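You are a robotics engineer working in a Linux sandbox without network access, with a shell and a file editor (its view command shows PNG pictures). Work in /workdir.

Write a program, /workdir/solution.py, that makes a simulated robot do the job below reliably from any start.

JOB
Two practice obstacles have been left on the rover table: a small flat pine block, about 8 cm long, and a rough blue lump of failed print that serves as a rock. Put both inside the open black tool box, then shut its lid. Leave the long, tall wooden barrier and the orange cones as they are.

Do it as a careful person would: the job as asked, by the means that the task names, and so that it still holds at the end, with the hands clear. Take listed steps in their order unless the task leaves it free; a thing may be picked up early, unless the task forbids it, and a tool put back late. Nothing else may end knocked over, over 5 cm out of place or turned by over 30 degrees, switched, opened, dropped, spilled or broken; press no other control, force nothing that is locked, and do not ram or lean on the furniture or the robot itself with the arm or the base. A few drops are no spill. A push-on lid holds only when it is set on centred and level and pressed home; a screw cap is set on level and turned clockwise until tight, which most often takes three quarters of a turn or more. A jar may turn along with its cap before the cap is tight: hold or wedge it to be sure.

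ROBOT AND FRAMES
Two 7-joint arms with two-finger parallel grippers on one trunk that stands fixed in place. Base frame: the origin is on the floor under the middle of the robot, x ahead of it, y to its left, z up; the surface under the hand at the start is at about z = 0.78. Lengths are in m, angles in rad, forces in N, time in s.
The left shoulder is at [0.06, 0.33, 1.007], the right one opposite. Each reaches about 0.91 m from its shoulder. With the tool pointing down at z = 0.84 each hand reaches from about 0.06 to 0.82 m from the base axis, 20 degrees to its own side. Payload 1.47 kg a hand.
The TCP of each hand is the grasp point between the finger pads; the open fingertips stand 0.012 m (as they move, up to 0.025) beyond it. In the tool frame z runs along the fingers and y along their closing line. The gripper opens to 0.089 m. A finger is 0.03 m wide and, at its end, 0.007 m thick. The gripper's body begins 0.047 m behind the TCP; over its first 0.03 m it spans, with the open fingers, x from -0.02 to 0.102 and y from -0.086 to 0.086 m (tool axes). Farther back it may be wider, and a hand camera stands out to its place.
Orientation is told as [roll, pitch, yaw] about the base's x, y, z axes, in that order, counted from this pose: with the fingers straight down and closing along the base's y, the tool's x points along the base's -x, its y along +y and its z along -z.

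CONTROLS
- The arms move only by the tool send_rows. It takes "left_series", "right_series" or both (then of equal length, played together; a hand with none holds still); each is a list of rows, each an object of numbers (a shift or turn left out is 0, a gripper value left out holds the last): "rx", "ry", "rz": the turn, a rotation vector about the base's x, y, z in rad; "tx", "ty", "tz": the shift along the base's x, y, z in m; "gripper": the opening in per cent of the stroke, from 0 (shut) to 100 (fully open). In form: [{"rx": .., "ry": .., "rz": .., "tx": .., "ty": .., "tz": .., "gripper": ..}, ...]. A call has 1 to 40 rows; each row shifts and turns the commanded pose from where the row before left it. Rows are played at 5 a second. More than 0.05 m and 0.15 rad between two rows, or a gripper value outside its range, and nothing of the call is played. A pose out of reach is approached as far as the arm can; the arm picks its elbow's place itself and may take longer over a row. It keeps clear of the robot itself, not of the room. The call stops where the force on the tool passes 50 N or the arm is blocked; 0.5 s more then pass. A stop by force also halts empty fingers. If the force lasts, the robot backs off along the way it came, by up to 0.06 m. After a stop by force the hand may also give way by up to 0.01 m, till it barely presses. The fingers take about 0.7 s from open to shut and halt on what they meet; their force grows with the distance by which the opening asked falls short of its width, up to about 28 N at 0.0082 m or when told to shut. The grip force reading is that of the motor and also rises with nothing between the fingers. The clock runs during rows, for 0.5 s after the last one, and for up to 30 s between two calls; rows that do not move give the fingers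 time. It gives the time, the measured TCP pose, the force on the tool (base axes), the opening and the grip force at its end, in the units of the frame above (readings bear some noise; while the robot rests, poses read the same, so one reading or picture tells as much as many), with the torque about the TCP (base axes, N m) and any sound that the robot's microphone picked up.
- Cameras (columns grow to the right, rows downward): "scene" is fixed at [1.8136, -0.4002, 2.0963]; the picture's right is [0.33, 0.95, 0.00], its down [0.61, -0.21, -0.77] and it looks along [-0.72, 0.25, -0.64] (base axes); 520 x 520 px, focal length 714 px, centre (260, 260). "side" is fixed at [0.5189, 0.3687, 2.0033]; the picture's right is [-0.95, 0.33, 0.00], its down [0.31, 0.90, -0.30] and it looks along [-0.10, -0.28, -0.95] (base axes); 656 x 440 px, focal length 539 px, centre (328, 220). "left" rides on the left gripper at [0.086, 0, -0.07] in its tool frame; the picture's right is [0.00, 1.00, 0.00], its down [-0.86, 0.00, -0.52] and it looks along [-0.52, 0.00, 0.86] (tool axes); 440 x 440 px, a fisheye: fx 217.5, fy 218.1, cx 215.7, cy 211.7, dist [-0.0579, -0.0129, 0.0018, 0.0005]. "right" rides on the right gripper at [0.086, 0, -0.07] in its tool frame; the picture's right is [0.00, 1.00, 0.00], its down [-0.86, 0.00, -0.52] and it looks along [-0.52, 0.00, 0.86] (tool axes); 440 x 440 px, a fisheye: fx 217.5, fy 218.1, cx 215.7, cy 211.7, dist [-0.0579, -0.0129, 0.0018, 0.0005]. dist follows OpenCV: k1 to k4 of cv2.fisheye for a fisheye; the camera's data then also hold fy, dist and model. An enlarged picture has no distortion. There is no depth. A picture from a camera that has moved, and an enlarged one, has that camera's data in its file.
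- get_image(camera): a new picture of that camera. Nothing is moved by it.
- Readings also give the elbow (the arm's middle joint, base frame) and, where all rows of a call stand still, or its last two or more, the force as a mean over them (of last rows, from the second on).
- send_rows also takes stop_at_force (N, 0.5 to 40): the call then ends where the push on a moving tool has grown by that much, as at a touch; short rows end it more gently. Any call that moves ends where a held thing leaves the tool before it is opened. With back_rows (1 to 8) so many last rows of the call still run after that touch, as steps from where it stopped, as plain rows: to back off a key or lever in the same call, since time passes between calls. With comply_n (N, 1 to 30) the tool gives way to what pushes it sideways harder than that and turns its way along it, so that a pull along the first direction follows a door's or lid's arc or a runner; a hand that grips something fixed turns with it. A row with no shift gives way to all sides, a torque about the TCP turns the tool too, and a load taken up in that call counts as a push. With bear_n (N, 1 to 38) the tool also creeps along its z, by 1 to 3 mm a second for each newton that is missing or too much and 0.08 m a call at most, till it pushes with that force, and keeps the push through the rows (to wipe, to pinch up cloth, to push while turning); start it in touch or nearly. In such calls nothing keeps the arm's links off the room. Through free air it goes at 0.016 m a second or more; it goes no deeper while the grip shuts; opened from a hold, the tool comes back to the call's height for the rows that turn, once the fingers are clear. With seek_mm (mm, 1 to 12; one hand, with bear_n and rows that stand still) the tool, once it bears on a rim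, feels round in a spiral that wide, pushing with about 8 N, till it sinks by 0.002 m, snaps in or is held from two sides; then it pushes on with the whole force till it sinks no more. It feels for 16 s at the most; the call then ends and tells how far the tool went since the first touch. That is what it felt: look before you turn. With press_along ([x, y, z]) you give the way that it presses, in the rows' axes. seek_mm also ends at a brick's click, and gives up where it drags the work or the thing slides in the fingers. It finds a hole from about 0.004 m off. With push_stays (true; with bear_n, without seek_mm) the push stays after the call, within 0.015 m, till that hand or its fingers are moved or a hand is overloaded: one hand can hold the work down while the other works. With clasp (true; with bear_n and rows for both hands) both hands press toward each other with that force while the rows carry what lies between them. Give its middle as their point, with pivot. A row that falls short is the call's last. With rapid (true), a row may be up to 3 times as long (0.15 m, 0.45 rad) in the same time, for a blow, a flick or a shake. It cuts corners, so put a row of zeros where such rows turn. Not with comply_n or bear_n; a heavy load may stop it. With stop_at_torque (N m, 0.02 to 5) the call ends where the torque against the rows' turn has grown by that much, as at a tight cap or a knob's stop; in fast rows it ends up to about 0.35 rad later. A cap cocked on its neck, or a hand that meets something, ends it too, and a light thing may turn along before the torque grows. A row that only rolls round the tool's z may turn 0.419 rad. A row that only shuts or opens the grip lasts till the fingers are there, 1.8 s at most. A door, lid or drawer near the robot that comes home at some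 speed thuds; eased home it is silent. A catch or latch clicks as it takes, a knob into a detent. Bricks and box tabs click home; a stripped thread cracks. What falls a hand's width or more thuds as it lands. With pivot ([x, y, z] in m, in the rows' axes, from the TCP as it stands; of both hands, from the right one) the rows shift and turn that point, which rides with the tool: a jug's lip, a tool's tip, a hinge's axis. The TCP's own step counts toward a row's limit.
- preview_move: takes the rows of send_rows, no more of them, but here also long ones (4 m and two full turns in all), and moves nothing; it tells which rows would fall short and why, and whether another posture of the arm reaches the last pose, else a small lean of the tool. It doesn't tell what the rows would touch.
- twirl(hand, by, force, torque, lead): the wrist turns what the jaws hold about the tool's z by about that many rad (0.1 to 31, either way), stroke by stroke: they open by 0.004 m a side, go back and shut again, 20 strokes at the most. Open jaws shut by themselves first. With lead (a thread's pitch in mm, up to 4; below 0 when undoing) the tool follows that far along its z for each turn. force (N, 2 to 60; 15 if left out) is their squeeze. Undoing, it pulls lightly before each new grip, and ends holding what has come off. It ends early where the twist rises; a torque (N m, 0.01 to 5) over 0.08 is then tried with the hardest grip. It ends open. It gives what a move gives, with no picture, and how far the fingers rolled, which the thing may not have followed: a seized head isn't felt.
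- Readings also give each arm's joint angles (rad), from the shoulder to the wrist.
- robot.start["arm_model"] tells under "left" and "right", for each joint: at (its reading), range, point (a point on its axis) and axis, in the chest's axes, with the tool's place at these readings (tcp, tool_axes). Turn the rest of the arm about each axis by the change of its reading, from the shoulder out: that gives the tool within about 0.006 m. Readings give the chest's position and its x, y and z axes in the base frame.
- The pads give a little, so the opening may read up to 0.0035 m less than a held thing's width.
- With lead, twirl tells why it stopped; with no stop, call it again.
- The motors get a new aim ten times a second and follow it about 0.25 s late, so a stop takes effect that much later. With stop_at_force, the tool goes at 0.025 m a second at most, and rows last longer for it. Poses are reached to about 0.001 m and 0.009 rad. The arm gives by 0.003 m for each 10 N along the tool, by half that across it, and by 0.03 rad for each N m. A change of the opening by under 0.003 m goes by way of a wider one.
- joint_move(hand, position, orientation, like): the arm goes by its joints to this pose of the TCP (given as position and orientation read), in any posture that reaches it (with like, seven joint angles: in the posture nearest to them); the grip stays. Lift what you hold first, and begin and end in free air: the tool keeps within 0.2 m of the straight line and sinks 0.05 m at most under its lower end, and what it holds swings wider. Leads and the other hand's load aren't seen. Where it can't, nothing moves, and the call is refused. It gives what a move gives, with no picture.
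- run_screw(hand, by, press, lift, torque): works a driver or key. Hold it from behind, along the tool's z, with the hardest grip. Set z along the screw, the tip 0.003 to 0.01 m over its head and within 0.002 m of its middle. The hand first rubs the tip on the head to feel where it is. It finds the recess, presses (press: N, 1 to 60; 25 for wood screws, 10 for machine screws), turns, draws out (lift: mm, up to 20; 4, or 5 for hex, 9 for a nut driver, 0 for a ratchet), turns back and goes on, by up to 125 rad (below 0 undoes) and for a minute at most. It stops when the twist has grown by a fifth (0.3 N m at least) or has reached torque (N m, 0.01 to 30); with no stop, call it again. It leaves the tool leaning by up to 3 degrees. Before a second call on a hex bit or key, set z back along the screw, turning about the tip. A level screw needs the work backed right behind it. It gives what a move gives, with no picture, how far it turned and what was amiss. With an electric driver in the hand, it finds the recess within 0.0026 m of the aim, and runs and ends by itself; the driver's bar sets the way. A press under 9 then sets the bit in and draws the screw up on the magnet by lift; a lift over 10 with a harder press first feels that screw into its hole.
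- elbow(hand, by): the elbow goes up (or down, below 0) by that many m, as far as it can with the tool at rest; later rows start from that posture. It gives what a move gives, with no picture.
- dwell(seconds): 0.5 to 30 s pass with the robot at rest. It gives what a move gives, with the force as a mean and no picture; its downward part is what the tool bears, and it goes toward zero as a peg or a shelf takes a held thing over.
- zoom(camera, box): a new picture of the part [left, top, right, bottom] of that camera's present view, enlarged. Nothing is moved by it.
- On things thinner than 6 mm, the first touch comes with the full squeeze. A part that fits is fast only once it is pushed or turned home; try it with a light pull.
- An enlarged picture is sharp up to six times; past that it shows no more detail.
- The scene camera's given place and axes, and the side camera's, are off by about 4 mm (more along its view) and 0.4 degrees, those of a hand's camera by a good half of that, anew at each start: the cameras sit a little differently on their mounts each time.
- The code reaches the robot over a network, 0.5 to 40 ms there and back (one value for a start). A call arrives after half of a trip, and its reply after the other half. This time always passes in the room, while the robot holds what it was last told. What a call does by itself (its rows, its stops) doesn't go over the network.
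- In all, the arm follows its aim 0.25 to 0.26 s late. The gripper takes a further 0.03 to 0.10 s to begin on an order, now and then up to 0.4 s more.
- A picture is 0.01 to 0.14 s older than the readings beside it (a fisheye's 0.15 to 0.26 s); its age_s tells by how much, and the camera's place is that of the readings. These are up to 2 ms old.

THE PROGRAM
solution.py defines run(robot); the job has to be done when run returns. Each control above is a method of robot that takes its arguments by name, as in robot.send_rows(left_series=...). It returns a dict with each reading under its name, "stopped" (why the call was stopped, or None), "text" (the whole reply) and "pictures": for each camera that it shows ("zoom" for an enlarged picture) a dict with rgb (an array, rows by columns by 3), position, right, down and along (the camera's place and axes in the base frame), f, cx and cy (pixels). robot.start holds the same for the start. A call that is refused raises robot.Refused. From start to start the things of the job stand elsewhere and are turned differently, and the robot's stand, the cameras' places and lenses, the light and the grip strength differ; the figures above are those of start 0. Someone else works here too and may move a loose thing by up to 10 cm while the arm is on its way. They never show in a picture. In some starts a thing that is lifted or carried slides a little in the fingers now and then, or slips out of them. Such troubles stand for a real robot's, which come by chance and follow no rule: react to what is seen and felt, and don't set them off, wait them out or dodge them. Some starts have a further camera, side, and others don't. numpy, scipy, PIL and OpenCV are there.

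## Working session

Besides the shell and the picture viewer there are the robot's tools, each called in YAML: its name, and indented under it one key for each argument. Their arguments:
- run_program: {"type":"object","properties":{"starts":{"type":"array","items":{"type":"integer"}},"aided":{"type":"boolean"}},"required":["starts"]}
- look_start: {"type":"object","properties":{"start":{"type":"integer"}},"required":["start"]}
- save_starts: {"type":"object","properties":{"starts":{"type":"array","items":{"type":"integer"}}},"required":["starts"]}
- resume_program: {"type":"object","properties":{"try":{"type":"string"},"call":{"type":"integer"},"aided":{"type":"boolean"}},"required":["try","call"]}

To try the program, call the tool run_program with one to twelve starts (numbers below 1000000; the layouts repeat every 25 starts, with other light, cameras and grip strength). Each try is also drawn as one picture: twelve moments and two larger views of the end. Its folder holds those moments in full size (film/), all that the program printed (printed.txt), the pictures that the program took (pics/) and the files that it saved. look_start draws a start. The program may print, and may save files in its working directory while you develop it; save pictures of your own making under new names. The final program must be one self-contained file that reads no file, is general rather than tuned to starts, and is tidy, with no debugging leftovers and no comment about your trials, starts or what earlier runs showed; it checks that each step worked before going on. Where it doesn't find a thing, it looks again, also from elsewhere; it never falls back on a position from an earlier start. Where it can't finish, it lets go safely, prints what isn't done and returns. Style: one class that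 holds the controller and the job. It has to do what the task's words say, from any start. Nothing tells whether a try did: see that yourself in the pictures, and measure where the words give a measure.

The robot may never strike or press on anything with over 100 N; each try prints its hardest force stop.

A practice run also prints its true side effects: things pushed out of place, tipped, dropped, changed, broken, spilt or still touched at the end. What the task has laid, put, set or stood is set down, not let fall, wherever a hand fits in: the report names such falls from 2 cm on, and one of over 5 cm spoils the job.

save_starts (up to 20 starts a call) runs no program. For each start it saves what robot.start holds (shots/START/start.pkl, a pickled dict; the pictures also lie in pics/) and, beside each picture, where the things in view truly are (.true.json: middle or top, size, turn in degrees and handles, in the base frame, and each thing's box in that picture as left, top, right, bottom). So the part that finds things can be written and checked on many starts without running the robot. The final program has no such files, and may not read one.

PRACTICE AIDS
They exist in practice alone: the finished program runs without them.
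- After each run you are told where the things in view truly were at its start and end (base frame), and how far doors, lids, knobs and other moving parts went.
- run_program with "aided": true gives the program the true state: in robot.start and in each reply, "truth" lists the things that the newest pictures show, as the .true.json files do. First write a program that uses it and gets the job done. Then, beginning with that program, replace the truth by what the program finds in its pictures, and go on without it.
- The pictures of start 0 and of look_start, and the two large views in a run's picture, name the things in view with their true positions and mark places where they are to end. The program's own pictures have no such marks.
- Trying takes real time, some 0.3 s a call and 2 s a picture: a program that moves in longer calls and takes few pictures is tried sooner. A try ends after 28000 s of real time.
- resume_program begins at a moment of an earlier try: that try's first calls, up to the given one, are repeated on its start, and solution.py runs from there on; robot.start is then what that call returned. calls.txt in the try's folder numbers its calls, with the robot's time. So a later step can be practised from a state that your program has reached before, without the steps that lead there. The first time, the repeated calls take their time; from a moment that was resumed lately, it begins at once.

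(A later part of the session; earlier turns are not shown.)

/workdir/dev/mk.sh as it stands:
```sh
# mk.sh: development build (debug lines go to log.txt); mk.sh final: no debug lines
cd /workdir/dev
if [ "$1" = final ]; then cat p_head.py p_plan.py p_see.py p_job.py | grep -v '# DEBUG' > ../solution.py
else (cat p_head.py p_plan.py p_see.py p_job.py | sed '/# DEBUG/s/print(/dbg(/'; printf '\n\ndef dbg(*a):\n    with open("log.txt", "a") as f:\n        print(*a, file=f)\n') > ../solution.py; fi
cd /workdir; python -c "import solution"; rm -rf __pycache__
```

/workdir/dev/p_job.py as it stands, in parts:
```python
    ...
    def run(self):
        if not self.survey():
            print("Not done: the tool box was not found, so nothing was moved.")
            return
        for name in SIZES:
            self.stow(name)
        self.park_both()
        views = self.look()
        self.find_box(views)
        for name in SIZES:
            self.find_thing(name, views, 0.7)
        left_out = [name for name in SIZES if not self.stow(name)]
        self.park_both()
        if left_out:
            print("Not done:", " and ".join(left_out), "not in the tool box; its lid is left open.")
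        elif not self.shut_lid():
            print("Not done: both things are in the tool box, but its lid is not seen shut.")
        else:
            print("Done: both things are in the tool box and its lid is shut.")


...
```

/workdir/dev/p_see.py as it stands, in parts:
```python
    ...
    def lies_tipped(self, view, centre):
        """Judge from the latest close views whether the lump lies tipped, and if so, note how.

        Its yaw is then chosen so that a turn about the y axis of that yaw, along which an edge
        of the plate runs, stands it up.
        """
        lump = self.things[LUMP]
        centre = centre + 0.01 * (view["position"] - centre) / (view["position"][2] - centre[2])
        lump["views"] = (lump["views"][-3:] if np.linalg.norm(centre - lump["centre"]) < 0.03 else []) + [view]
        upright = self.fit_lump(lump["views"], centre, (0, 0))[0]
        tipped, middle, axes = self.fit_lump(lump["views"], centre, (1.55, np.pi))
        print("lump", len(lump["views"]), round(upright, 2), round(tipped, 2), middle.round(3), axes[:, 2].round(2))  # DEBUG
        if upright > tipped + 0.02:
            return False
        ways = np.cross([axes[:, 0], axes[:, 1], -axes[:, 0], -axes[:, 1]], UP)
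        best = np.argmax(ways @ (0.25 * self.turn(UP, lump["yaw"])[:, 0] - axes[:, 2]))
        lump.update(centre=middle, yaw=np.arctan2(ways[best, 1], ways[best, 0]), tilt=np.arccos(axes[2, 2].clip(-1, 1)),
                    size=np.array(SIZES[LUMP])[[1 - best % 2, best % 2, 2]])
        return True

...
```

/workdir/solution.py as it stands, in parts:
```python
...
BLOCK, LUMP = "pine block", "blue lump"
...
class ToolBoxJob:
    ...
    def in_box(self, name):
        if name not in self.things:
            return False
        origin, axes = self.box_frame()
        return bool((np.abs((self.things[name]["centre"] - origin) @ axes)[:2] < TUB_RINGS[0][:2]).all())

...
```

```bash
cd /workdir/dev; cat p_plan.py
```

```text
    # ------------------------------------------------------------------ geometry

    @staticmethod
    def turn(axis, angle):
        """Rotation matrices about one unit axis, for one angle or an array of them."""
        cross = np.cross(np.eye(3), axis)
        angle = np.asarray(angle, float)[..., None, None]
        return np.eye(3) + np.sin(angle) * cross + (1 - np.cos(angle)) * (cross @ cross)

    def tool_axes(self, yaw, roll, pitch):
        """The axes of a downward tool that is pitched about its closing line, then rolled and turned."""
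        return self.turn(UP, yaw) @ self.turn([1, 0, 0], roll) @ self.turn([0, 1, 0], pitch) @ TOOL_DOWN

    @staticmethod
    def unit(vector):
        return vector / np.linalg.norm(vector, axis=-1, keepdims=True)

    @staticmethod
    def beads(first, last, radius):
        """Spheres (x, y, z, radius) that fill a capsule."""
        count = 1 + int(np.ceil(np.linalg.norm(np.subtract(last, first)) / (0.9 * radius)))
        return [(*centre, radius) for centre in np.linspace(first, last, count)]

    @staticmethod
    def slab_distance(points, centre, half):
        over = np.abs(points - centre) - half
        return np.linalg.norm(np.maximum(over, 0), axis=-1) + np.minimum(over.max(-1), 0)

    @staticmethod
    def rod_distance(points, first, last):
        along = np.subtract(last, first)
        share = np.clip((points - first) @ along / (along @ along), 0, 1)
        return np.linalg.norm(points - first - share[..., None] * along, axis=-1)

    def box_frame(self):
        return np.array([self.box[0], self.box[1], 0.0]), self.turn(UP, self.box[2])

    def in_box(self, name):
        if name not in self.things:
            return False
        origin, axes = self.box_frame()
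        return bool((np.abs((self.things[name]["centre"] - origin) @ axes)[:2] < TUB_RINGS[0][:2]).all())

    # ------------------------------------------------------------------ the arms

    def read_arm(self, hand):
        """The arm's axes and its links' spheres in the base frame, at the start's readings."""
        model = self.state["arm_model"][hand]
        origin, chest = np.array(self.state["chest position"]), np.array(self.state["chest axes"])
        points = origin + np.array(model["point"]) @ chest
        axes = self.unit(np.array(model["axis"]) @ chest)
        tool = Rotation.from_matrix((np.array(model["tool_axes"]) @ chest).T).as_matrix()
        upper = self.unit(points[2] - points[1])
        fore = axes[4] * np.sign(axes[4] @ (points[4] - points[3]))
        frames = {1: (points[1], axes[1], upper), 2: (points[2], axes[3], upper),
                  3: (points[4], axes[3], fore), 4: (points[4], axes[5], fore),
                  5: (points[5], axes[5], tool[:, 2])}
        links, spheres = [], []
        for link, first, last, radius in ARM_CAPSULES:
            at, y, z = frames[link]
            for bead in self.beads(first, last, radius):
                links.append(link)
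                spheres.append([*(at + np.array(bead[:3]) @ [np.cross(y, z), -HANDS[hand] * y, z]), radius])
        limits = np.array(model["range"]) + [0.08, -0.08]
        limits[3], limits[5] = ELBOW_RANGE, WRIST_RANGE
        return {"zero": np.array(model["at"]), "limits": limits, "points": points, "axes": axes,
                "tcp": origin + np.array(model["tcp"]) @ chest, "tool": tool,
                "links": np.array(links), "spheres": np.array(spheres)}

    def joints(self, hand):
        return np.array(self.state[hand + "_joint angles"])

    def pose(self, hand):
        turned = Rotation.from_euler("xyz", self.state[hand + "_orientation"]).as_matrix()
        return np.array(self.state[hand + "_position"]), turned @ TOOL_DOWN

    def chain(self, hand, postures):
        """How each link is turned and shifted from the start, for an array of postures."""
        arm = self.arms[hand]
        turned, shift, turns, shifts = np.eye(3), 0.0, [], []
        for angle, axis, point in zip((postures - arm["zero"]).T, arm["axes"], arm["points"]):
            further = turned @ self.turn(axis, angle)
            shift, turned = shift + (turned - further) @ point, further
            turns.append(turned)
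            shifts.append(shift)
        return np.stack(turns, 1), np.stack(shifts, 1)

    def forward(self, hand, postures):
        """TCP places, tool axes and Jacobians."""
        arm = self.arms[hand]
        turns, shifts = self.chain(hand, postures)
        tcp = turns[:, 6] @ arm["tcp"] + shifts[:, 6]
        axes = np.einsum("nkij,kj->nki", turns, arm["axes"])
        points = np.einsum("nkij,kj->nki", turns, arm["points"]) + shifts
        jacobian = np.concatenate([np.cross(axes, tcp[:, None] - points), axes], 2)
        return tcp, turns[:, 6] @ arm["tool"], jacobian.transpose(0, 2, 1)

    def inverse(self, hand, postures, places, tools, steps):
        """The postures nearest to the given ones that reach the poses, and what they miss by."""
        limits = self.arms[hand]["limits"]
        for step in range(steps + 1):
            tcp, tool, jacobian = self.forward(hand, postures)
            twist = Rotation.from_matrix(tools @ tool.transpose(0, 2, 1)).as_rotvec()
            error = np.concatenate([places - tcp, twist], 1)
            if step == steps:
                return postures, np.abs(error).max(1)
            across = jacobian.transpose(0, 2, 1)
            change = (across @ np.linalg.solve(jacobian @ across + 1e-4 * np.eye(6), error[..., None]))[..., 0]
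            change *= 0.5 / np.maximum(np.abs(change).max(1, keepdims=True), 0.5)
            postures = np.clip(postures + change, limits[:, 0], limits[:, 1])

    def follow(self, hand, seeds, places, tools, steps):
        """The postures along strokes that begin near the seeds, and what each stroke misses by."""
        track, misses = [seeds], []
        for index in range(places.shape[1]):
            postures, miss = self.inverse(hand, track[-1], places[:, index], tools[:, index], 3 if index else steps)
            track.append(postures)
            misses.append(miss)
        track = np.stack(track[1:], 1)
        return track, np.where(np.abs(np.diff(track, axis=1)).max((1, 2)) < 0.45, np.max(misses, 0), 1)

    @staticmethod
    def fingertip(width):
        """How far the fingertips stand beyond the TCP at this opening."""
        return 0.025 - 0.013 * (width / STROKE) ** 3

    def body(self, hand, postures, width, load=()):
        """Centres, radii and parts ("arm", "palm", "finger", "load") of the spheres round an arm."""
        arm = self.arms[hand]
        palm = [bead for capsule in PALM_CAPSULES for bead in self.beads(*capsule)]
        fingers = []
        for side in (1, -1):
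            knuckle = (0, side * (0.038 + 0.4 * width), -0.062)
            palm += self.beads(knuckle, (0, side * 0.045, -0.09), 0.017)
            palm += self.beads(knuckle, (0, side * (width / 2 + 0.01), -0.033), 0.016)
            for x in (-0.008, 0.008):
                fingers += self.beads((x, side * (width / 2 + 0.007), -0.012),
                                      (x, side * (width / 2 + 0.003), self.fingertip(width) - 0.008), 0.01)
        own = np.array(palm + fingers + list(load))
        rest = np.concatenate([arm["spheres"][:, :3], arm["tcp"] + own[:, :3] @ arm["tool"].T])
        links = np.concatenate([arm["links"], np.full(len(own), 6)])
        parts = np.repeat(["arm", "palm", "finger", "load"], [len(arm["links"]), len(palm), len(fingers), len(load)])
        turns, shifts = self.chain(hand, postures)
        centres = np.concatenate([rest[links == link] @ turns[:, link].transpose(0, 2, 1) + shifts[:, link, None]
                                  for link in range(1, 7)], 1)
        return centres, np.concatenate([arm["spheres"][:, 3], own[:, 3]]), parts, links

    # ------------------------------------------------------------------ planning

    def clearance(self, hand, postures, width, load=(), touching=None, lid=None):
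        """The free room round the arm in each posture.

        touching names what the fingers are meant to meet: "lid", or the thing that they
        take up or set down. Without it the whole hand keeps above all that is on the table.
        A load always stays over the table.
        """
        centres, radii, parts, links = self.body(hand, postures, width, load)
        tips = (parts == "finger") | (parts == "load")
        origin, axes = self.box_frame()
        local = (centres - origin) @ axes

        # The box's tapered walls, then its lid and handle.
        depth = np.clip(RIM_Z - local[..., 2], 0, None)
        over = np.abs(local[..., :2]) - [0.186, 0.089] + 0.047 * depth[..., None]
        wall = np.abs(np.linalg.norm(np.maximum(over, 0), axis=-1) + np.minimum(over.max(-1), 0) - 0.01) - 0.005
        above = local[..., 2] - RIM_Z
        room = np.hypot(np.maximum(wall, 0), np.maximum(above, 0)) + np.minimum(np.maximum(wall, above), 0)
        on_lid = (local - HINGE) @ self.turn([1, 0, 0], self.lid if lid is None else lid)
        to_lid = np.minimum(self.slab_distance(on_lid, [0, 0.108, 0.025], [0.2, 0.106, 0.031]),
                            self.slab_distance(on_lid, [0, 0.106, 0.07], [0.078, 0.012, 0.017]))
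        if touching == "lid":
            to_lid = np.where(tips, 1.0, to_lid + np.where(parts == "arm", 0, 0.012))
        room = np.minimum(room, to_lid)

        # The table, its border and the things on it.
        low = touching in SIZES
        ground = np.where(low & (links >= 5), np.where(tips, 0, TABLE_Z), CLUTTER_Z - 0.02)
        room = np.minimum(room, centres[..., 2] - ground)
        room = np.minimum(room, self.slab_distance(centres[..., ::2], [self.border - 0.012, 0], [0.012, BORDER_Z]))
        room = np.minimum(room, np.where(parts == "load", centres[..., 0] - self.border, 1))
        for name, thing in self.things.items():
            if low and name != touching:
                near = (centres - thing["centre"]) @ self.turn(UP, thing["yaw"])
                room = np.minimum(room, self.slab_distance(near, 0, thing["size"] / 2) + 0.01)

        # The other arm, the trunk and the arm's own shoulder.
        other = "left" if hand == "right" else "right"
        turns, shifts = self.chain(other, self.joints(other)[None])
        corners = np.einsum("kij,kj->ki", turns[0], self.arms[other]["points"]) + shifts[0]
        line = [corners[1] - 0.3 * UP, corners[1], corners[3], corners[4], corners[6], self.pose(other)[0]]
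        for first, last in zip(line, line[1:]):
            room = np.minimum(room, self.rod_distance(centres, first, last) - 0.11)
        to_trunk = np.linalg.norm(centres[..., :2], axis=-1) - np.where(centres[..., 2] > 1.45, 0.12, 0.05)
        shoulder = self.arms[hand]["points"][1]
        to_shoulder = np.where(links >= 4, self.rod_distance(centres, shoulder - 0.3 * UP, shoulder) - 0.11, 1)
        return (np.minimum(room, np.minimum(to_trunk, to_shoulder)) - radii).min(1)

    def offspring(self, parents, count, spread):
        """So many randomly changed copies of each row of parameters."""
        copies = np.repeat(parents, count, 0)
        return copies + spread * self.rng.normal(size=copies.shape) * self.rng.random((len(copies), 1))

    def search(self, hand, low, high, poses, merit):
        """Evolve the parameters of a stroke together with the arm's posture for it.

        poses(parameters) gives the stroke's TCP places and tool axes, merit(parameters, postures)
        its worth and its clearance. Returns the best stroke, or None if the arm has room for none.
        """
        low, high = np.array(low, float), np.array(high, float)
        limits, shoulder = self.arms[hand]["limits"], self.arms[hand]["points"][1]
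        params = self.rng.uniform(low, high, (1200, len(low)))
        seeds = self.rng.uniform(*SEED_POSTURES, (len(params), 7))
        toward = poses(params)[0][:, 0] - shoulder
        seeds[:, 0] += -HANDS[hand] * np.arctan2(toward[:, 1], toward[:, 0])
        kept = None
        for spread in (0.14, 0.1, 0.07, 0.05, 0.035, 0.025, 0.015, 0):
            track, miss = self.follow(hand, seeds, *poses(params), 8 if kept else 20)
            useful = np.argsort(miss)[:max(60, np.sum(miss < 0.002))]
            params, track, miss = params[useful], track[useful], miss[useful]
            worth, room = merit(params, track)
            spare = np.minimum(track - limits[:, 0], limits[:, 1] - track).min(1)
            worth = worth - 0.03 * np.maximum(0.2 - spare, 0).sum(1) - 0.0004 * (track[:, 0, [2, 4]] ** 2).sum(1)
            found = [worth - np.where(miss < 0.002, 0, 1 + miss), room, params, track]
            if kept:
                found = [np.concatenate(pair) for pair in zip(found, kept)]
            order = np.argsort(-found[0])[:24]
            kept = [values[order] for values in found]
            params = np.clip(self.offspring(kept[2], 14, spread * (high - low)), low, high)
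            seeds = np.repeat(kept[3][:, 0], 14, 0) + 2 * spread * self.rng.normal(size=(len(params), 7))
        worth, room, params, track = (values[0] for values in kept)
        if worth < -0.5 or room < LEAST_ROOM:
            return None
        places, tools = poses(params[None])
        return {"hand": hand, "worth": worth, "room": room, "params": params, "entry": track[0],
                "poses": poses, "merit": merit, "places": places[0], "tools": tools[0]}

    def adjust(self, plan, limit):
        """Shift a stroke to the latest measurements; False if it has to be planned anew instead."""
        params = plan["params"][None]
        places, tools = plan["poses"](params)
        track, miss = self.follow(plan["hand"], self.joints(plan["hand"])[None], places, tools, 10)
        room = plan["merit"](params, track)[1][0]
        change = max(np.abs(places[0] - plan["places"]).max(), 0.05 * np.abs(tools[0] - plan["tools"]).max())
        print("  adjust", round(change, 4), "room", round(plan["room"], 4), round(room, 4), "miss", miss.round(4))  # DEBUG
        if change > limit or miss[0] > 0.012 or room < min(plan["room"] - 0.005, GOOD_ROOM):
            return False
        plan.update(places=places[0], tools=tools[0])
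        return True

    def stroke_room(self, hand, tracks, *args, **options):
        return self.clearance(hand, tracks.reshape(-1, 7), *args, **options).reshape(len(tracks), -1)

    def over(self, spots, floor, tools, width, leans):
        """A stroke that comes down to where the fingertips just clear the floor over a spot."""
        tip, ahead = self.fingertip(width), tools[..., 2]
        places = spots - (tip - 0.008) * ahead
        places[:, 2] = floor + TIP_GAP - tip * ahead[:, 2] + 0.015 * np.abs(tools[:, 2, 0])
        ways = np.column_stack([leans, np.ones(len(leans))])
        return places[:, None] + ways[:, None] * RISES[:, None], np.repeat(tools[:, None], len(RISES), 1)

    def release_pitch(self, name, params):
        """The pitch at which a tool that has grasped a thing sets it down as upright as it can."""
        return np.clip(params[..., 1] - np.sign(params[..., 0]) * self.things[name]["tilt"], *PITCH_RANGE)

    def plan_grasp(self, hand, name, pitches, side, play, skew):
        """Parameters: the camera's end of the thing, the tool's pitch, the lean of the way in, and the skew."""
        width, tilt = self.things[name]["size"][side], self.things[name]["tilt"]
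        skew *= width < STROKE - 0.03
        opening, floor = min(width + play + 0.03 * skew, STROKE), FLOOR_Z if self.in_box(name) else TABLE_Z

        def poses(params):
            thing = self.things[name]
            yaw = thing["yaw"] + np.pi * (params[:, 0] > 0) + (1 - side) * np.pi / 2 + params[:, 4]
            tools = self.tool_axes(yaw, 0, params[:, 1])
            return self.over(thing["centre"], floor, tools, width, params[:, 2:4] + tools[:, :2, 2] / tools[:, 2:, 2])

        def merit(params, tracks):
            room = self.stroke_room(hand, tracks, opening, touching=name).min(1)
            awkward = 0.05 * (params[:, 2:] ** 2).sum(1) + max(0.025 + width - opening, 0)
            if tilt:
                righted = side * np.abs(self.release_pitch(name, params) - params[:, 1])
                return np.minimum(3 * room, 0.025) - awkward + 0.02 * righted, room
            return np.minimum(room, 0.025) - awkward - 0.04 * params[:, 1] ** 2, room

        plan = self.search(hand, [-1, pitches[0], -0.3, -0.3, -skew], [1, pitches[1], 0.3, 0.3, skew], poses, merit)
        return plan and dict(plan, width=width, opening=opening, turning=tilt > 0)

    def load_of(self, name, grasp):
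        """Spheres round a thing in the axes of the tool that has grasped it."""
        thing = self.things[name]
        x, y = np.maximum(thing["size"][:2] / 2 - 0.011, 0)
        beads = np.array(self.beads((-x, -y, 0), (x, -y, 0), 0.017) + self.beads((-x, y, 0), (x, y, 0), 0.017))
        squared = self.turn(UP, thing["yaw"] + grasp["params"][4])
        centres = thing["centre"] * [1, 1, 0] + (TABLE_Z + 0.012) * UP + beads[:, :3] @ squared.T
        return np.column_stack([(centres - grasp["places"][-1]) @ grasp["tools"][-1], beads[:, 3]])

    def plan_set_down(self, name, grasp, load, in_box):
        """Parameters: the spot, the thing's turn and slight tilt, and the lean of the way in."""
        hand, floor = grasp["hand"], FLOOR_Z if in_box else TABLE_Z
        pitch = self.release_pitch(name, grasp["params"]) if grasp["turning"] else grasp["params"][1]

        def poses(params):
            origin, axes = self.box_frame() if in_box else (np.zeros(3), np.eye(3))
            x, y, yaw, roll, tilt = params[:, :5].T
            tools = axes @ self.tool_axes(yaw, roll, pitch + tilt)
            spots = origin + np.column_stack([x, y]) @ axes[:, :2].T
            return self.over(spots, floor, tools, grasp["width"], params[:, 5:] @ axes[:2, :2].T)

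        def merit(params, tracks):
            room = self.stroke_room(hand, tracks, grasp["width"] + LET_GO, load, touching=name).min(1)
            tidy = 0.1 * (params[:, 3:5] ** 2).sum(1) + 0.008 * (params[:, 5:] ** 2).sum(1)
            if in_box:
                return np.minimum(room, 0.03) - tidy, room
            from_box = np.minimum(np.linalg.norm(params[:, :2] - self.box[:2], axis=1), 0.42)
            across = 0 if grasp["turning"] else np.minimum(-HANDS[hand] * params[:, 1], 0.15)
            return np.minimum(2 * room, 0.08) - tidy + 0.1 * (from_box + across), room

        middle = np.array([0 if in_box else self.border + 0.17, 0, 0, 0, 0, 0, 0])
        span = np.array([0.16, 0.06, 4, 0.2, 0.2, 0.5, 0.5] if in_box else [0.08, 0.3, 4, 0.02, 0.02, 0.3, 0.3])
        return self.search(hand, middle - span, middle + span, poses, merit)

    def plan_lid(self, hand):
        """Parameters: the spot on the handle, the camera's side, the tool's lean along the handle,
        and its lean round the handle with the lid open and shut."""
        share = np.concatenate([[0], np.linspace(0, 1, 15), [1]])
        back = np.concatenate([[0.05], np.zeros(15), [0.05]])
        angles = self.lid * (1 - share)

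        def poses(params):
            origin, axes = self.box_frame()
            along, side, lean, first, last = params.T
            tools = self.turn([0, 1, 0], lean) @ self.turn(UP, np.pi * (side > 0)) @ TOOL_DOWN
            tools = self.turn([1, 0, 0], np.outer(first, 1 - share) + np.outer(last, share)) @ tools[:, None]
            tips = np.column_stack([along, np.zeros_like(along), 0.015 * np.abs(np.sin(lean))]) + HANDLE_GRIP
            places = tips[:, None] - tools[..., 2] * (self.fingertip(HANDLE_WIDTH) + back[:, None])
            swing = self.turn([1, 0, 0], angles)
            return origin + (HINGE + np.einsum("kij,nkj->nki", swing, places)) @ axes.T, axes @ swing @ tools

        def merit(params, tracks):
            lid = np.tile(angles[::2], len(tracks))
            room = self.stroke_room(hand, tracks[:, ::2], HANDLE_OPENING, touching="lid", lid=lid).min(1)
            return np.minimum(room, 0.028) - 0.02 * params[:, 2] ** 2 - 0.05 * (params[:, 3:] ** 2).sum(1), room

        return self.search(hand, [-0.035, -1, -0.7, -0.45, -0.45], [0.035, 1, 0.7, 0.45, 0.45], poses, merit)

    def plan_lookout(self, hand, target):
        """Parameters: the tool's turn and lean as it points at a spot on the table, and its distance."""
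        def poses(params):
            yaw, roll, pitch, distance = params.T
            tools = self.tool_axes(yaw, roll, pitch)
            places = [*target, TABLE_Z] - tools[..., 2] * distance[:, None]
            return np.repeat(places[:, None], 2, 1), np.repeat(tools[:, None], 2, 1)

        def merit(params, tracks):
            room = self.clearance(hand, tracks[:, 0], STROKE)
            return np.minimum(room, 0.05) - 0.05 * (params[:, 1:3] ** 2).sum(1), room

        return self.search(hand, [-np.pi, -0.8, -0.8, 0.25], [np.pi, 0.8, 0.8, 0.45], poses, merit)

    def plan_route(self, hand, goal, load):
        """Postures between which the joints can go straight to the goal (two random trees), if any.

        A load is carried low and level; it gets more slack only as long as no such way turns up.
        """
        ends, width = np.array([self.joints(hand), goal]), self.state[hand + "_width"]
        room_at_ends, limits = self.clearance(hand, ends, width, load), self.arms[hand]["limits"]
        if room_at_ends[1] < 2 * LEAST_ROOM:
            return []
        end_places, end_tools, _ = self.forward(hand, ends)
        height, level = end_places[:, 2].max(), end_tools[0, 2]
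        lean = 0.25 + np.arccos(np.clip(end_tools[1, 2] @ level, -1, 1))

        def advance(first, last):
            """The furthest posture on the way that keeps the margin, or near the ends nearly their own room."""
            postures = np.linspace(first, last, 2 + int(np.abs(last - first).max() / 0.04))
            places, tools, _ = self.forward(hand, postures)
            away = np.abs(postures[:, None, :6] - ends[:, :6]).max(2)
            wanted = np.minimum((room_at_ends + 0.06 * away).min(1) - 0.004, margin)
            blocked = (places[:, 2] > height + slack) | (tools[:, 2] @ level < np.cos(min(lean + 3 * slack, np.pi)))
            count = blocked.argmax() + 1 if blocked.any() else len(blocked)
            blocked[:count] |= self.clearance(hand, postures[:count], width, load) < wanted[:count]
            return postures[max(blocked.argmax() - 2, 0)] if blocked.any() else last

        def middle(postures):
            """The mean of some postures, moved so that a load hangs level at the carrying height."""
            mean = np.mean(postures, 0, keepdims=True)
            if slack > 0.3:
                return mean[0]
            places, tools, _ = self.forward(hand, np.concatenate([mean, postures]))
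            place = [*places[1:, :2].mean(0), height + self.rng.uniform(-0.04, slack)]
            upright = Rotation.align_vectors([UP], [tools[0] @ level])[0].as_matrix()
            return self.inverse(hand, mean, np.array([place]), upright @ tools[:1], 3)[0][0]

        def grow(tree, aim):
            branch = tree[np.linalg.norm((np.array([path[-1] for path in tree]) - aim)[:, :6], axis=1).argmin()]
            branch = branch + [advance(branch[-1], aim)]
            if np.abs(branch[-1] - branch[-2]).max() > 0.05:
                tree.append(branch)
            return branch

        trees = [[[ends[0]]], [[ends[1]]]]
        for attempt in range(3000):
            margin, side = np.interp(attempt, [400, 1600], [0.04, 0.02]), attempt % 2
            slack = np.interp(attempt, [600, 1500, 2200], [0.03, 0.15, 1]) if len(load) else 1
            near = trees[side][self.rng.integers(len(trees[side]))][-1]
            spread = self.rng.normal(size=7) * self.rng.uniform(0.2, 0.9)
            aim = np.clip(near + self.rng.random() * (ends[1 - side] - near) / 2 + spread, limits[:, 0], limits[:, 1])
            grown = grow(trees[side], middle([aim]) if attempt else ends[0])
            facing = grow(trees[1 - side], grown[-1])
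            if facing[-1] is grown[-1]:
                self.att = attempt  # DEBUG
                return self.shorten((grown + facing[-2::-1])[::1 - 2 * side], middle,
                                    lambda first, last: advance(first, last) is last)[1:]
        return []

    def shorten(self, route, middle, free):
        """Cut a route's detours short, then leave out the corners that it can do without."""
        for _ in range(100):
            first, last = np.sort(self.rng.uniform(0, len(route) - 1, 2))
            cut = [route[int(at)] + at % 1 * (route[int(at) + 1] - route[int(at)]) for at in (first, last)]
            between = middle(cut)
            if int(last) > int(first) and free(cut[0], between) and free(between, cut[1]):
                route = route[:int(first) + 1] + [cut[0], between, cut[1]] + route[int(last) + 1:]
        kept = [0]
        while kept[-1] < len(route) - 1:
            kept.append(next(index for index in range(len(route) - 1, kept[-1], -1)
                             if index == kept[-1] + 1 or free(route[kept[-1]], route[index])))
        return [route[index] for index in kept]

    def legs(self, hand, first, last):
        """Cut a straight way of the joints into legs so short that joint_move keeps to it."""
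        postures = np.linspace(first, last, 21)
        centres, _, parts, links = self.body(hand, postures, STROKE)
        heights = centres[:, (links >= 2) & (parts != "finger"), 2]
        below = heights[1:] < self.forward(hand, postures)[0][1:, 2:] - 0.01
        sink = 20 * np.max((heights[:-1] - heights[1:]) * below)
        return np.linspace(first, last, 2 + int(max(np.abs(last - first).max() / LEG_TURN, sink / LEG_SINK)))[1:]
```

```bash
cd /workdir/dev; mkdir -p old/v21; cp p_*.py old/v21/
python - <<'E'
import re
s=open('p_see.py').read()
s=s.replace("""        Its yaw is then chosen so that a turn about the y axis of that yaw, along which an edge
        of the plate runs, stands it up.
""","""        Its yaw is then chosen so that a turn about the y axis of that yaw, along which an edge
        of the plate runs, stands it up. In the dark of the box it takes clearer evidence.
""")
s=s.replace("        if upright > tipped + 0.02:\n","        if tipped - upright < (0.1 if self.in_box(LUMP) else -0.02):\n")
open('p_see.py','w').write(s)
s=open('p_job.py').read()
s=s.replace('print("Done: both things are in the tool box and its lid is shut.")','print("Both things are in the tool box and its lid is shut.")')
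open('p_job.py','w').write(s)
E
sh mk.sh final; cd /workdir; grep -c DEBUG solution.py; awk 'length>120' solution.py | wc -l; wc -l solution.py; python -m pyflakes solution.py 2>&1 | head; grep -n "open(\|print(" solution.py; md5sum solution.py
```

```text
0
0
1177 solution.py
python3.13: No module named pyflakes
896:            print("Refused:", refusal)
1112:                print(f"Not done: the {name} has fallen and can't be put right, so it stays as it fell.")
1157:            print("Not done: the tool box was not found, so nothing was moved.")
1169:            print("Not done:", " and ".join(left_out), "not in the tool box; its lid is left open.")
1171:            print("Not done: both things are in the tool box, but its lid is not seen shut.")
1173:            print("Both things are in the tool box and its lid is shut.")
c2ad707aaa1ffb0ede492e912e9badf2  solution.py
```

run_program:
  starts: [50,54,56,59,60,65]

```text
start 50: the program ran to its end; ended at 306 s after 209 calls; force stops 0; side effects: none; picture: runs/028_start50/film.png
truly, at the start (base frame, m): pine block middle [0.39, -0.2, 0.789], turned 180.0 degrees; tool box top [0.709, 0.054, 0.784], turned 132.0 degrees; failed print middle [0.342, 0.334, 0.792], turned 178.0 degrees; tool box lid middle [0.578, -0.062, 0.997], turned to 105.0 degrees (shut 0.0, open 105.0)
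truly, at the end (base frame, m): tool box lid middle [0.713, 0.056, 0.947], turned to -0.0 degrees (shut 0.0, open 105.0); rover power switch middle [0.392, 0.754, 0.836], turned to -12.0 degrees (shut -12.0, open 12.0); rover go button middle [0.45, 0.745, 0.838], slid to -0.0 (shut 0.0, open 0.003); marker cone middle [0.42, -0.7, 0.824], turned -95.0 degrees; rover right wheel middle [0.357, 0.76, 0.812], turned to 0.0 degrees (shut 0.0, open 360.0); rover mode dial middle [0.425, 0.835, 0.844], turned to 0.0 degrees (shut 0.0, open 60.0); rover middle [0.425, 0.789, 0.807], turned 0.0 degrees
truly, parts that move: tool box lid turns from 0 (shut) to 105 (open) degrees: 105 at the start, -0 to 105 on the way, -0 at the end; rover power switch turns from -12 (shut) to 12 (open) degrees: -12 at the start, -12 to -12 on the way, -12 at the end; rover go button slides from 0 (shut) to 3 (open) mm: -0 at the start, -0 to -0 on the way, -0 at the end; rover right wheel turns from 0 (shut) to 360 (open) degrees: 0 at the start, 0 to 0 on the way, 0 at the end; rover mode dial turns from 0 (shut) to 60 (open) degrees: 0 at the start, 0 to 0 on the way, 0 at the end; rover left wheel turns from 0 (shut) to 360 (open) degrees: 0 at the start, 0 to 0 on the way, 0 at the end
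Both things are in the tool box and its lid is shut.

start 54: the program ran to its end; ended at 237 s after 177 calls; force stops 0; side effects: none; picture: runs/028_start54/film.png
truly, at the start (base frame, m): pine block middle [0.34, -0.2, 0.789], turned 180.0 degrees; tool box top [0.711, -0.002, 0.784], turned -10.0 degrees; failed print middle [0.421, 0.294, 0.792], turned 153.0 degrees; tool box lid middle [0.741, 0.17, 0.997], turned to 105.0 degrees (shut 0.0, open 105.0)
truly, at the end (base frame, m): tool box lid middle [0.709, -0.001, 0.947], turned to -0.0 degrees (shut 0.0, open 105.0); rover power switch middle [0.342, 0.754, 0.836], turned to -12.0 degrees (shut -12.0, open 12.0); rover go button middle [0.4, 0.745, 0.838], slid to -0.0 (shut 0.0, open 0.003); marker cone middle [0.37, -0.7, 0.824], turned -95.0 degrees; rover right wheel middle [0.307, 0.76, 0.812], turned to 0.0 degrees (shut 0.0, open 360.0); rover mode dial middle [0.375, 0.835, 0.844], turned to 0.0 degrees (shut 0.0, open 60.0); rover middle [0.375, 0.789, 0.807], turned 0.0 degrees; rover left wheel middle [0.443, 0.76, 0.812], turned to 0.0 degrees (shut 0.0, open 360.0)
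truly, parts that move: tool box lid turns from 0 (shut) to 105 (open) degrees: 105 at the start, -0 to 105 on the way, -0 at the end; rover go button slides from 0 (shut) to 3 (open) mm: -0 at the start, -0 to -0 on the way, -0 at the end; rover power switch turns from -12 (shut) to 12 (open) degrees: -12 at the start, -12 to -12 on the way, -12 at the end; rover right wheel turns from 0 (shut) to 360 (open) degrees: 0 at the start, 0 to 0 on the way, 0 at the end; rover mode dial turns from 0 (shut) to 60 (open) degrees: 0 at the start, 0 to 0 on the way, 0 at the end; rover left wheel turns from 0 (shut) to 360 (open) degrees: 0 at the start, 0 to 0 on the way, 0 at the end
Both things are in the tool box and its lid is shut.

start 56: the program ran to its end; ended at 408 s after 280 calls; force stops 0; side effects: none; picture: runs/028_start56/film.png
truly, at the start (base frame, m): pine block middle [0.34, -0.2, 0.789], turned 180.0 degrees; tool box top [0.755, 0.032, 0.784], turned 8.0 degrees; failed print middle [0.386, 0.217, 0.792], turned -50.0 degrees; tool box lid middle [0.73, 0.204, 0.997], turned to 105.0 degrees (shut 0.0, open 105.0)
truly, at the end (base frame, m): tool box lid middle [0.757, 0.028, 0.947], turned to -0.0 degrees (shut 0.0, open 105.0); rover power switch middle [0.342, 0.754, 0.836], turned to -12.0 degrees (shut -12.0, open 12.0); rover go button middle [0.4, 0.745, 0.838], slid to -0.0 (shut 0.0, open 0.003); marker cone middle [0.37, -0.7, 0.824], turned -95.0 degrees; rover right wheel middle [0.307, 0.76, 0.812], turned to 0.0 degrees (shut 0.0, open 360.0); rover mode dial middle [0.375, 0.835, 0.844], turned to 0.0 degrees (shut 0.0, open 60.0); rover middle [0.375, 0.789, 0.807], turned 0.0 degrees; rover left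 wheel middle [0.443, 0.76, 0.812], turned to 0.0 degrees (shut 0.0, open 360.0)
truly, parts that move: tool box lid turns from 0 (shut) to 105 (open) degrees: 105 at the start, -0 to 105 on the way, -0 at the end; rover power switch turns from -12 (shut) to 12 (open) degrees: -12 at the start, -12 to -12 on the way, -12 at the end; rover right wheel turns from 0 (shut) to 360 (open) degrees: 0 at the start, 0 to 0 on the way, 0 at the end; rover mode dial turns from 0 (shut) to 60 (open) degrees: 0 at the start, 0 to 0 on the way, 0 at the end; rover left wheel turns from 0 (shut) to 360 (open) degrees: 0 at the start, 0 to 0 on the way, 0 at the end; rover go button slides from 0 (shut) to 3 (open) mm: -0 at the start, -0 to -0 on the way, -0 at the end
Both things are in the tool box and its lid is shut.

start 59: the program ran to its end; ended at 266 s after 195 calls; force stops 0; side effects: none; picture: runs/028_start59/film.png
truly, at the start (base frame, m): pine block middle [0.34, -0.15, 0.789], turned 180.0 degrees; tool box top [0.705, 0.047, 0.784], turned 131.0 degrees; failed print middle [0.338, 0.39, 0.792], turned 119.0 degrees; tool box lid middle [0.574, -0.068, 0.997], turned to 105.0 degrees (shut 0.0, open 105.0)
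truly, at the end (base frame, m): tool box lid middle [0.704, 0.044, 0.947], turned to -0.0 degrees (shut 0.0, open 105.0); marker cone middle [0.37, -0.65, 0.824], turned -95.0 degrees; rover go button middle [0.4, 0.795, 0.838], slid to -0.0 (shut 0.0, open 0.003); rover power switch middle [0.342, 0.804, 0.836], turned to -12.0 degrees (shut -12.0, open 12.0)
truly, parts that move: tool box lid turns from 0 (shut) to 105 (open) degrees: 105 at the start, -0 to 105 on the way, -0 at the end; rover go button slides from 0 (shut) to 3 (open) mm: -0 at the start, -0 to -0 on the way, -0 at the end; rover power switch turns from -12 (shut) to 12 (open) degrees: -12 at the start, -12 to -12 on the way, -12 at the end; rover left wheel turns from 0 (shut) to 360 (open) degrees: 0 at the start, 0 to 0 on the way, 0 at the end; rover right wheel turns from 0 (shut) to 360 (open) degrees: 0 at the start, 0 to 0 on the way, 0 at the end; rover mode dial turns from 0 (shut) to 60 (open) degrees: 0 at the start, 0 to 0 on the way, 0 at the end
Both things are in the tool box and its lid is shut.

start 60: the program ran to its end; ended at 221 s after 165 calls; force stops 0; side effects: none; picture: runs/028_start60/film.png
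truly, at the start (base frame, m): pine block middle [0.34, -0.2, 0.789], turned 180.0 degrees; tool box top [0.725, 0.037, 0.784], turned -152.0 degrees; failed print middle [0.297, 0.312, 0.792], turned 160.0 degrees; tool box lid middle [0.807, -0.118, 0.997], turned to 105.0 degrees (shut 0.0, open 105.0)
truly, at the end (base frame, m): tool box lid middle [0.725, 0.037, 0.947], turned to -0.0 degrees (shut 0.0, open 105.0); rover power switch middle [0.342, 0.754, 0.836], turned to -12.0 degrees (shut -12.0, open 12.0); rover go button middle [0.4, 0.745, 0.838], slid to -0.0 (shut 0.0, open 0.003); marker cone middle [0.37, -0.7, 0.824], turned -95.0 degrees; rover right wheel middle [0.307, 0.76, 0.812], turned to 0.0 degrees (shut 0.0, open 360.0); rover mode dial middle [0.375, 0.835, 0.844], turned to 0.0 degrees (shut 0.0, open 60.0); rover middle [0.375, 0.789, 0.807], turned 0.0 degrees; rover left wheel middle [0.443, 0.76, 0.812], turned to 0.0 degrees (shut 0.0, open 360.0)
truly, parts that move: tool box lid turns from 0 (shut) to 105 (open) degrees: 105 at the start, -0 to 105 on the way, -0 at the end; rover go button slides from 0 (shut) to 3 (open) mm: -0 at the start, -0 to -0 on the way, -0 at the end; rover power switch turns from -12 (shut) to 12 (open) degrees: -12 at the start, -12 to -12 on the way, -12 at the end; rover right wheel turns from 0 (shut) to 360 (open) degrees: 0 at the start, 0 to 0 on the way, 0 at the end; rover mode dial turns from 0 (shut) to 60 (open) degrees: 0 at the start, 0 to 0 on the way, 0 at the end; rover left wheel turns from 0 (shut) to 360 (open) degrees: 0 at the start, 0 to 0 on the way, 0 at the end
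Both things are in the tool box and its lid is shut.

start 65: the program ran to its end; ended at 253 s after 181 calls; force stops 0; side effects: none; picture: runs/028_start65/film.png
truly, at the start (base frame, m): pine block middle [0.39, -0.2, 0.789], turned -180.0 degrees; tool box top [0.722, 0.055, 0.784], turned -155.0 degrees; failed print middle [0.285, 0.277, 0.792], turned -70.0 degrees; tool box lid middle [0.796, -0.103, 0.997], turned to 105.0 degrees (shut 0.0, open 105.0)
truly, at the end (base frame, m): tool box lid middle [0.723, 0.054, 0.947], turned to -0.0 degrees (shut 0.0, open 105.0); rover power switch middle [0.392, 0.754, 0.836], turned to -12.0 degrees (shut -12.0, open 12.0); rover go button middle [0.45, 0.745, 0.838], slid to -0.0 (shut 0.0, open 0.003); marker cone middle [0.42, -0.7, 0.824], turned -95.0 degrees; rover right wheel middle [0.357, 0.76, 0.812], turned to 0.0 degrees (shut 0.0, open 360.0); rover middle [0.425, 0.789, 0.807], turned 0.0 degrees
truly, parts that move: tool box lid turns from 0 (shut) to 105 (open) degrees: 105 at the start, -0 to 105 on the way, -0 at the end; rover power switch turns from -12 (shut) to 12 (open) degrees: -12 at the start, -12 to -12 on the way, -12 at the end; rover go button slides from 0 (shut) to 3 (open) mm: -0 at the start, -0 to -0 on the way, -0 at the end; rover right wheel turns from 0 (shut) to 360 (open) degrees: 0 at the start, 0 to 0 on the way, 0 at the end; rover mode dial turns from 0 (shut) to 60 (open) degrees: 0 at the start, 0 to 0 on the way, 0 at the end; rover left wheel turns from 0 (shut) to 360 (open) degrees: 0 at the start, 0 to 0 on the way, 0 at the end
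Both things are in the tool box and its lid is shut.
```

```bash
cd /workdir/runs/028_start56; ls; ls pics | grep png | tr '\n' ' ' | cut -c1-2500; echo; sed -n '1,12p' calls.txt | cut -c1-200; echo ...; grep -n -i "stopp\|left the\|thud" calls.txt | cut -c1-220 | head; cat /workdir/dev/t_pics.py | head -30
```

```text
calls.txt
film
film.png
pics
printed.txt
solution.py
000_left.png 000_right.png 000_scene.png 000_side.png 003_scene.png 004_right.png 005_left.png 006_side.png 028_scene.png 029_right.png 030_left.png 031_side.png 045_left.png 049_left.png 067_scene.png 068_right.png 069_left.png 070_side.png 083_left.png 087_left.png 105_scene.png 106_right.png 107_left.png 108_side.png 119_right.png 130_right.png 134_right.png 150_scene.png 151_right.png 152_left.png 153_side.png 164_right.png 168_right.png 181_scene.png 182_right.png 183_left.png 184_side.png 191_scene.png 192_right.png 193_left.png 194_side.png 196_right.png 210_right.png 214_right.png 232_scene.png 233_right.png 234_left.png 235_side.png 241_scene.png 242_right.png 243_left.png 244_side.png 246_right.png 257_scene.png 258_right.png 259_left.png 260_side.png 262_scene.png 263_right.png 264_left.png 265_side.png 287_scene.png 288_right.png 289_left.png 290_side.png 301_scene.png 302_right.png 303_left.png 304_side.png 311_scene.png 312_right.png 313_left.png 314_side.png 

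1 2.2 s send_rows
2 3.2 s dwell
3 3.2 s get_image
4 3.3 s get_image
5 3.3 s get_image
6 3.4 s get_image
7 6.4 s joint_move
8 7.7 s joint_move
9 9.0 s joint_move
10 10.3 s joint_move
11 11.6 s joint_move
12 12.8 s joint_move
...
import sys,json,glob,cv2,time; from t_plan import *
def pic(path):
    d=json.load(open(path.replace('.png','.json'))); d={k:(np.array(v) if isinstance(v,list) else v) for k,v in d.items()}
    d['rgb']=cv2.imread(path)[...,::-1].copy(); return d
if __name__=='__main__':
  for run,s,ns in (('007_start14',14,range(64,68)),('007_start11',11,range(17,25))):
    j=mk(s); j.things={}
    fs=[f for n in ns for f in glob.glob(f'/workdir/runs/{run}/pics/{n:03}_*.png')]
    V=[j.view(f.split('_')[-1][:-4],pic(f)) for f in fs]
    for lid in (0,LID_OPEN):
        t=time.time(); b,l,a,m=j.fit_box(V,j.box,lid); print(run,len(V),b-j.box,round(np.degrees(l),1),round(m,2),round(time.time()-t,1))
    for n in SIZES: print(n,[(v['camera'],e['centre'][:2],round(float(e['doubt']),2)) for v in V for e in j.sightings(n,v,(j.border,j.border+.9),(-.9,.9),.003)])
```

View /workdir/runs/028_start56/film.png

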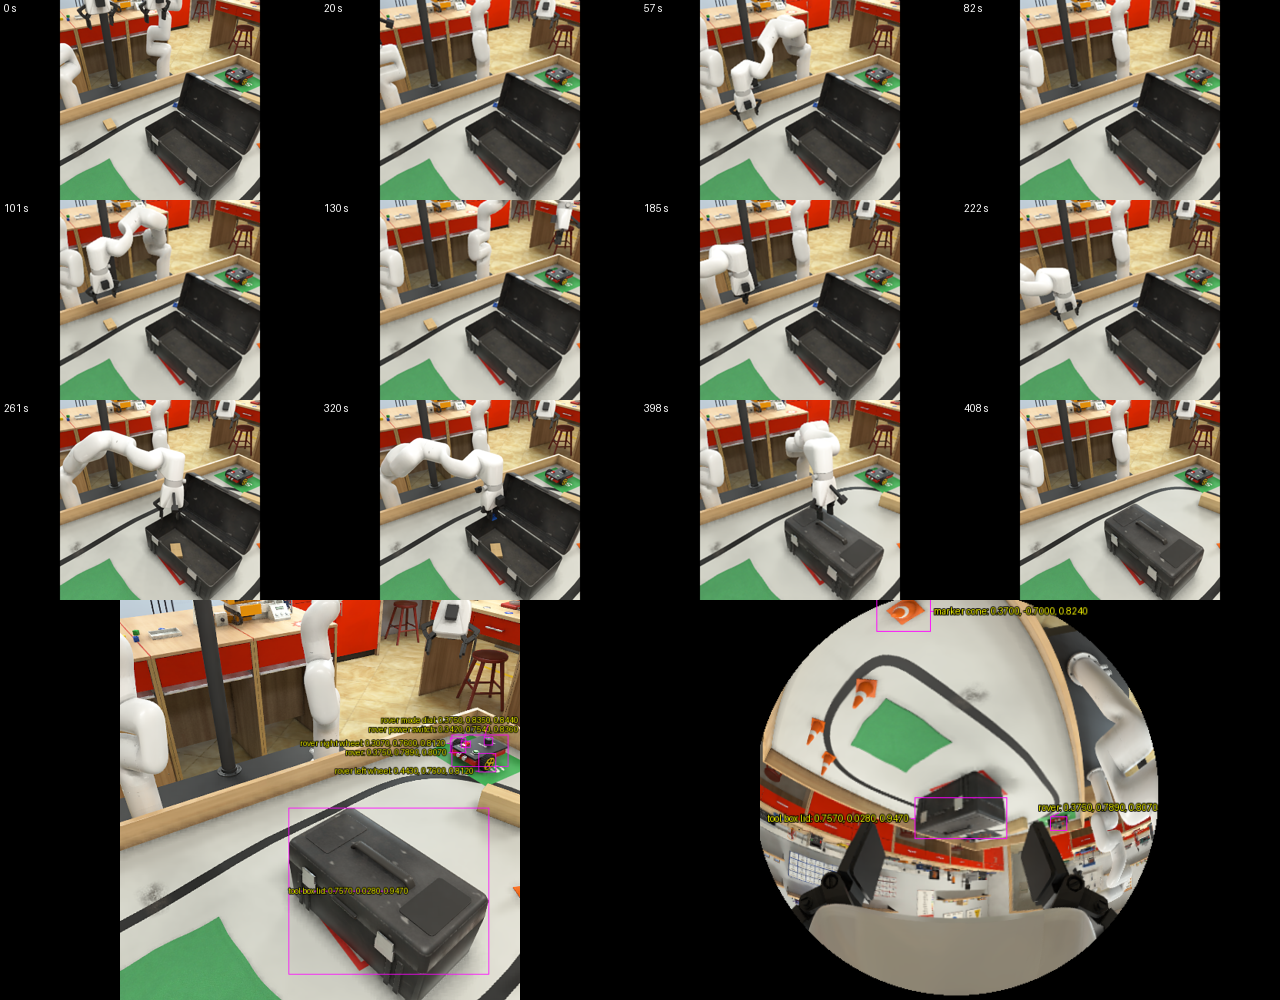

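```bash
cd /workdir; sh dev/mk.sh; cat dev/lg.sh; sed -n '30,135p' runs/028_start56/calls.txt | awk '{printf "%s:%s:%s  ", $1,$2,$4}' | cut -c1-3000
```

```text
sed 's/the force on the tool changed.*pose now.../TOUCH/; s/the commanded pose.*one//; s/np.float64//g; s/array//g' "$@" | grep -v -e '^route' -e '^box.*105.0' | cut -c1-190
30:41.0:joint_move  31:42.3:joint_move  32:44.4:joint_move  33:45.9:joint_move  34:47.8:joint_move  35:49.0:joint_move  36:50.2:joint_move  37:51.3:dwell  38:51.3:get_image  39:57.5:send_rows  40:58.5:dwell  41:58.5:get_image  42:62.4:send_rows  43:64.0:send_rows  44:66.0:send_rows  45:68.7:send_rows  46:70.3:joint_move  47:72.3:joint_move  48:73.5:joint_move  49:74.8:joint_move  50:76.3:joint_move  51:77.6:joint_move  52:78.9:joint_move  53:81.2:send_rows  54:82.2:dwell  55:82.2:get_image  56:82.3:get_image  57:82.3:get_image  58:82.4:get_image  59:90.0:send_rows  60:91.7:joint_move  61:93.0:joint_move  62:95.0:joint_move  63:96.5:joint_move  64:97.8:joint_move  65:99.1:joint_move  66:101.0:joint_move  67:102.1:dwell  68:102.1:get_image  69:108.3:send_rows  70:109.3:dwell  71:109.3:get_image  72:113.2:send_rows  73:114.8:send_rows  74:116.8:send_rows  75:119.5:send_rows  76:121.9:joint_move  77:123.0:joint_move  78:124.2:joint_move  79:126.2:joint_move  80:127.5:joint_move  81:129.5:joint_move  82:130.8:joint_move  83:132.2:joint_move  84:134.3:send_rows  85:135.3:dwell  86:135.3:get_image  87:135.4:get_image  88:135.4:get_image  89:135.4:get_image  90:143.0:send_rows  91:144.6:joint_move  92:145.9:joint_move  93:147.1:joint_move  94:148.6:joint_move  95:150.0:joint_move  96:151.4:joint_move  97:152.5:dwell  98:152.5:get_image  99:157.5:send_rows  100:159.2:joint_move  101:160.4:joint_move  102:161.7:joint_move  103:162.9:joint_move  104:164.2:joint_move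  105:165.5:joint_move  106:166.7:joint_move  107:167.7:dwell  108:167.7:get_image  109:173.2:send_rows  110:174.2:dwell  111:174.2:get_image  112:178.0:send_rows  113:179.7:send_rows  114:181.6:send_rows  115:184.5:send_rows  116:187.0:joint_move  117:188.3:joint_move  118:189.5:joint_move  119:190.8:joint_move  120:192.0:joint_move  121:193.3:joint_move  122:194.5:joint_move  123:196.8:send_rows  124:197.8:dwell  125:197.8:get_image  126:197.9:get_image  127:197.9:get_image  128:198.0:get_image  129:206.1:send_rows  130:207.8:joint_move  131:209.0:joint_move  132:210.3:joint_move  133:211.5:joint_move  134:212.8:joint_move  135:214.0:joint_move  
```

run_program:
  starts: [56]

```text
start 56: the program ran to its end; ended at 422 s after 270 calls; force stops 0; side effects: none; picture: runs/029_start56/film.png
truly, at the start (base frame, m): pine block middle [0.34, -0.2, 0.789], turned 180.0 degrees; tool box top [0.755, 0.032, 0.784], turned 8.0 degrees; failed print middle [0.386, 0.217, 0.792], turned -50.0 degrees; tool box lid middle [0.73, 0.204, 0.997], turned to 105.0 degrees (shut 0.0, open 105.0)
truly, at the end (base frame, m): tool box lid middle [0.758, 0.03, 0.947], turned to -0.0 degrees (shut 0.0, open 105.0); rover power switch middle [0.342, 0.754, 0.836], turned to -12.0 degrees (shut -12.0, open 12.0); rover go button middle [0.4, 0.745, 0.838], slid to -0.0 (shut 0.0, open 0.003); marker cone middle [0.37, -0.7, 0.824], turned -95.0 degrees; rover right wheel middle [0.307, 0.76, 0.812], turned to 0.0 degrees (shut 0.0, open 360.0); rover mode dial middle [0.375, 0.835, 0.844], turned to 0.0 degrees (shut 0.0, open 60.0); rover middle [0.375, 0.789, 0.807], turned 0.0 degrees; rover left wheel middle [0.443, 0.76, 0.812], turned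 to 0.0 degrees (shut 0.0, open 360.0)
truly, parts that move: tool box lid turns from 0 (shut) to 105 (open) degrees: 105 at the start, -0 to 105 on the way, -0 at the end; rover power switch turns from -12 (shut) to 12 (open) degrees: -12 at the start, -12 to -12 on the way, -12 at the end; rover right wheel turns from 0 (shut) to 360 (open) degrees: 0 at the start, 0 to 0 on the way, 0 at the end; rover mode dial turns from 0 (shut) to 60 (open) degrees: 0 at the start, 0 to 0 on the way, 0 at the end; rover left wheel turns from 0 (shut) to 360 (open) degrees: 0 at the start, 0 to 0 on the way, 0 at the end; rover go button slides from 0 (shut) to 3 (open) mm: -0 at the start, -0 to -0 on the way, -0 at the end
Both things are in the tool box and its lid is shut.
```

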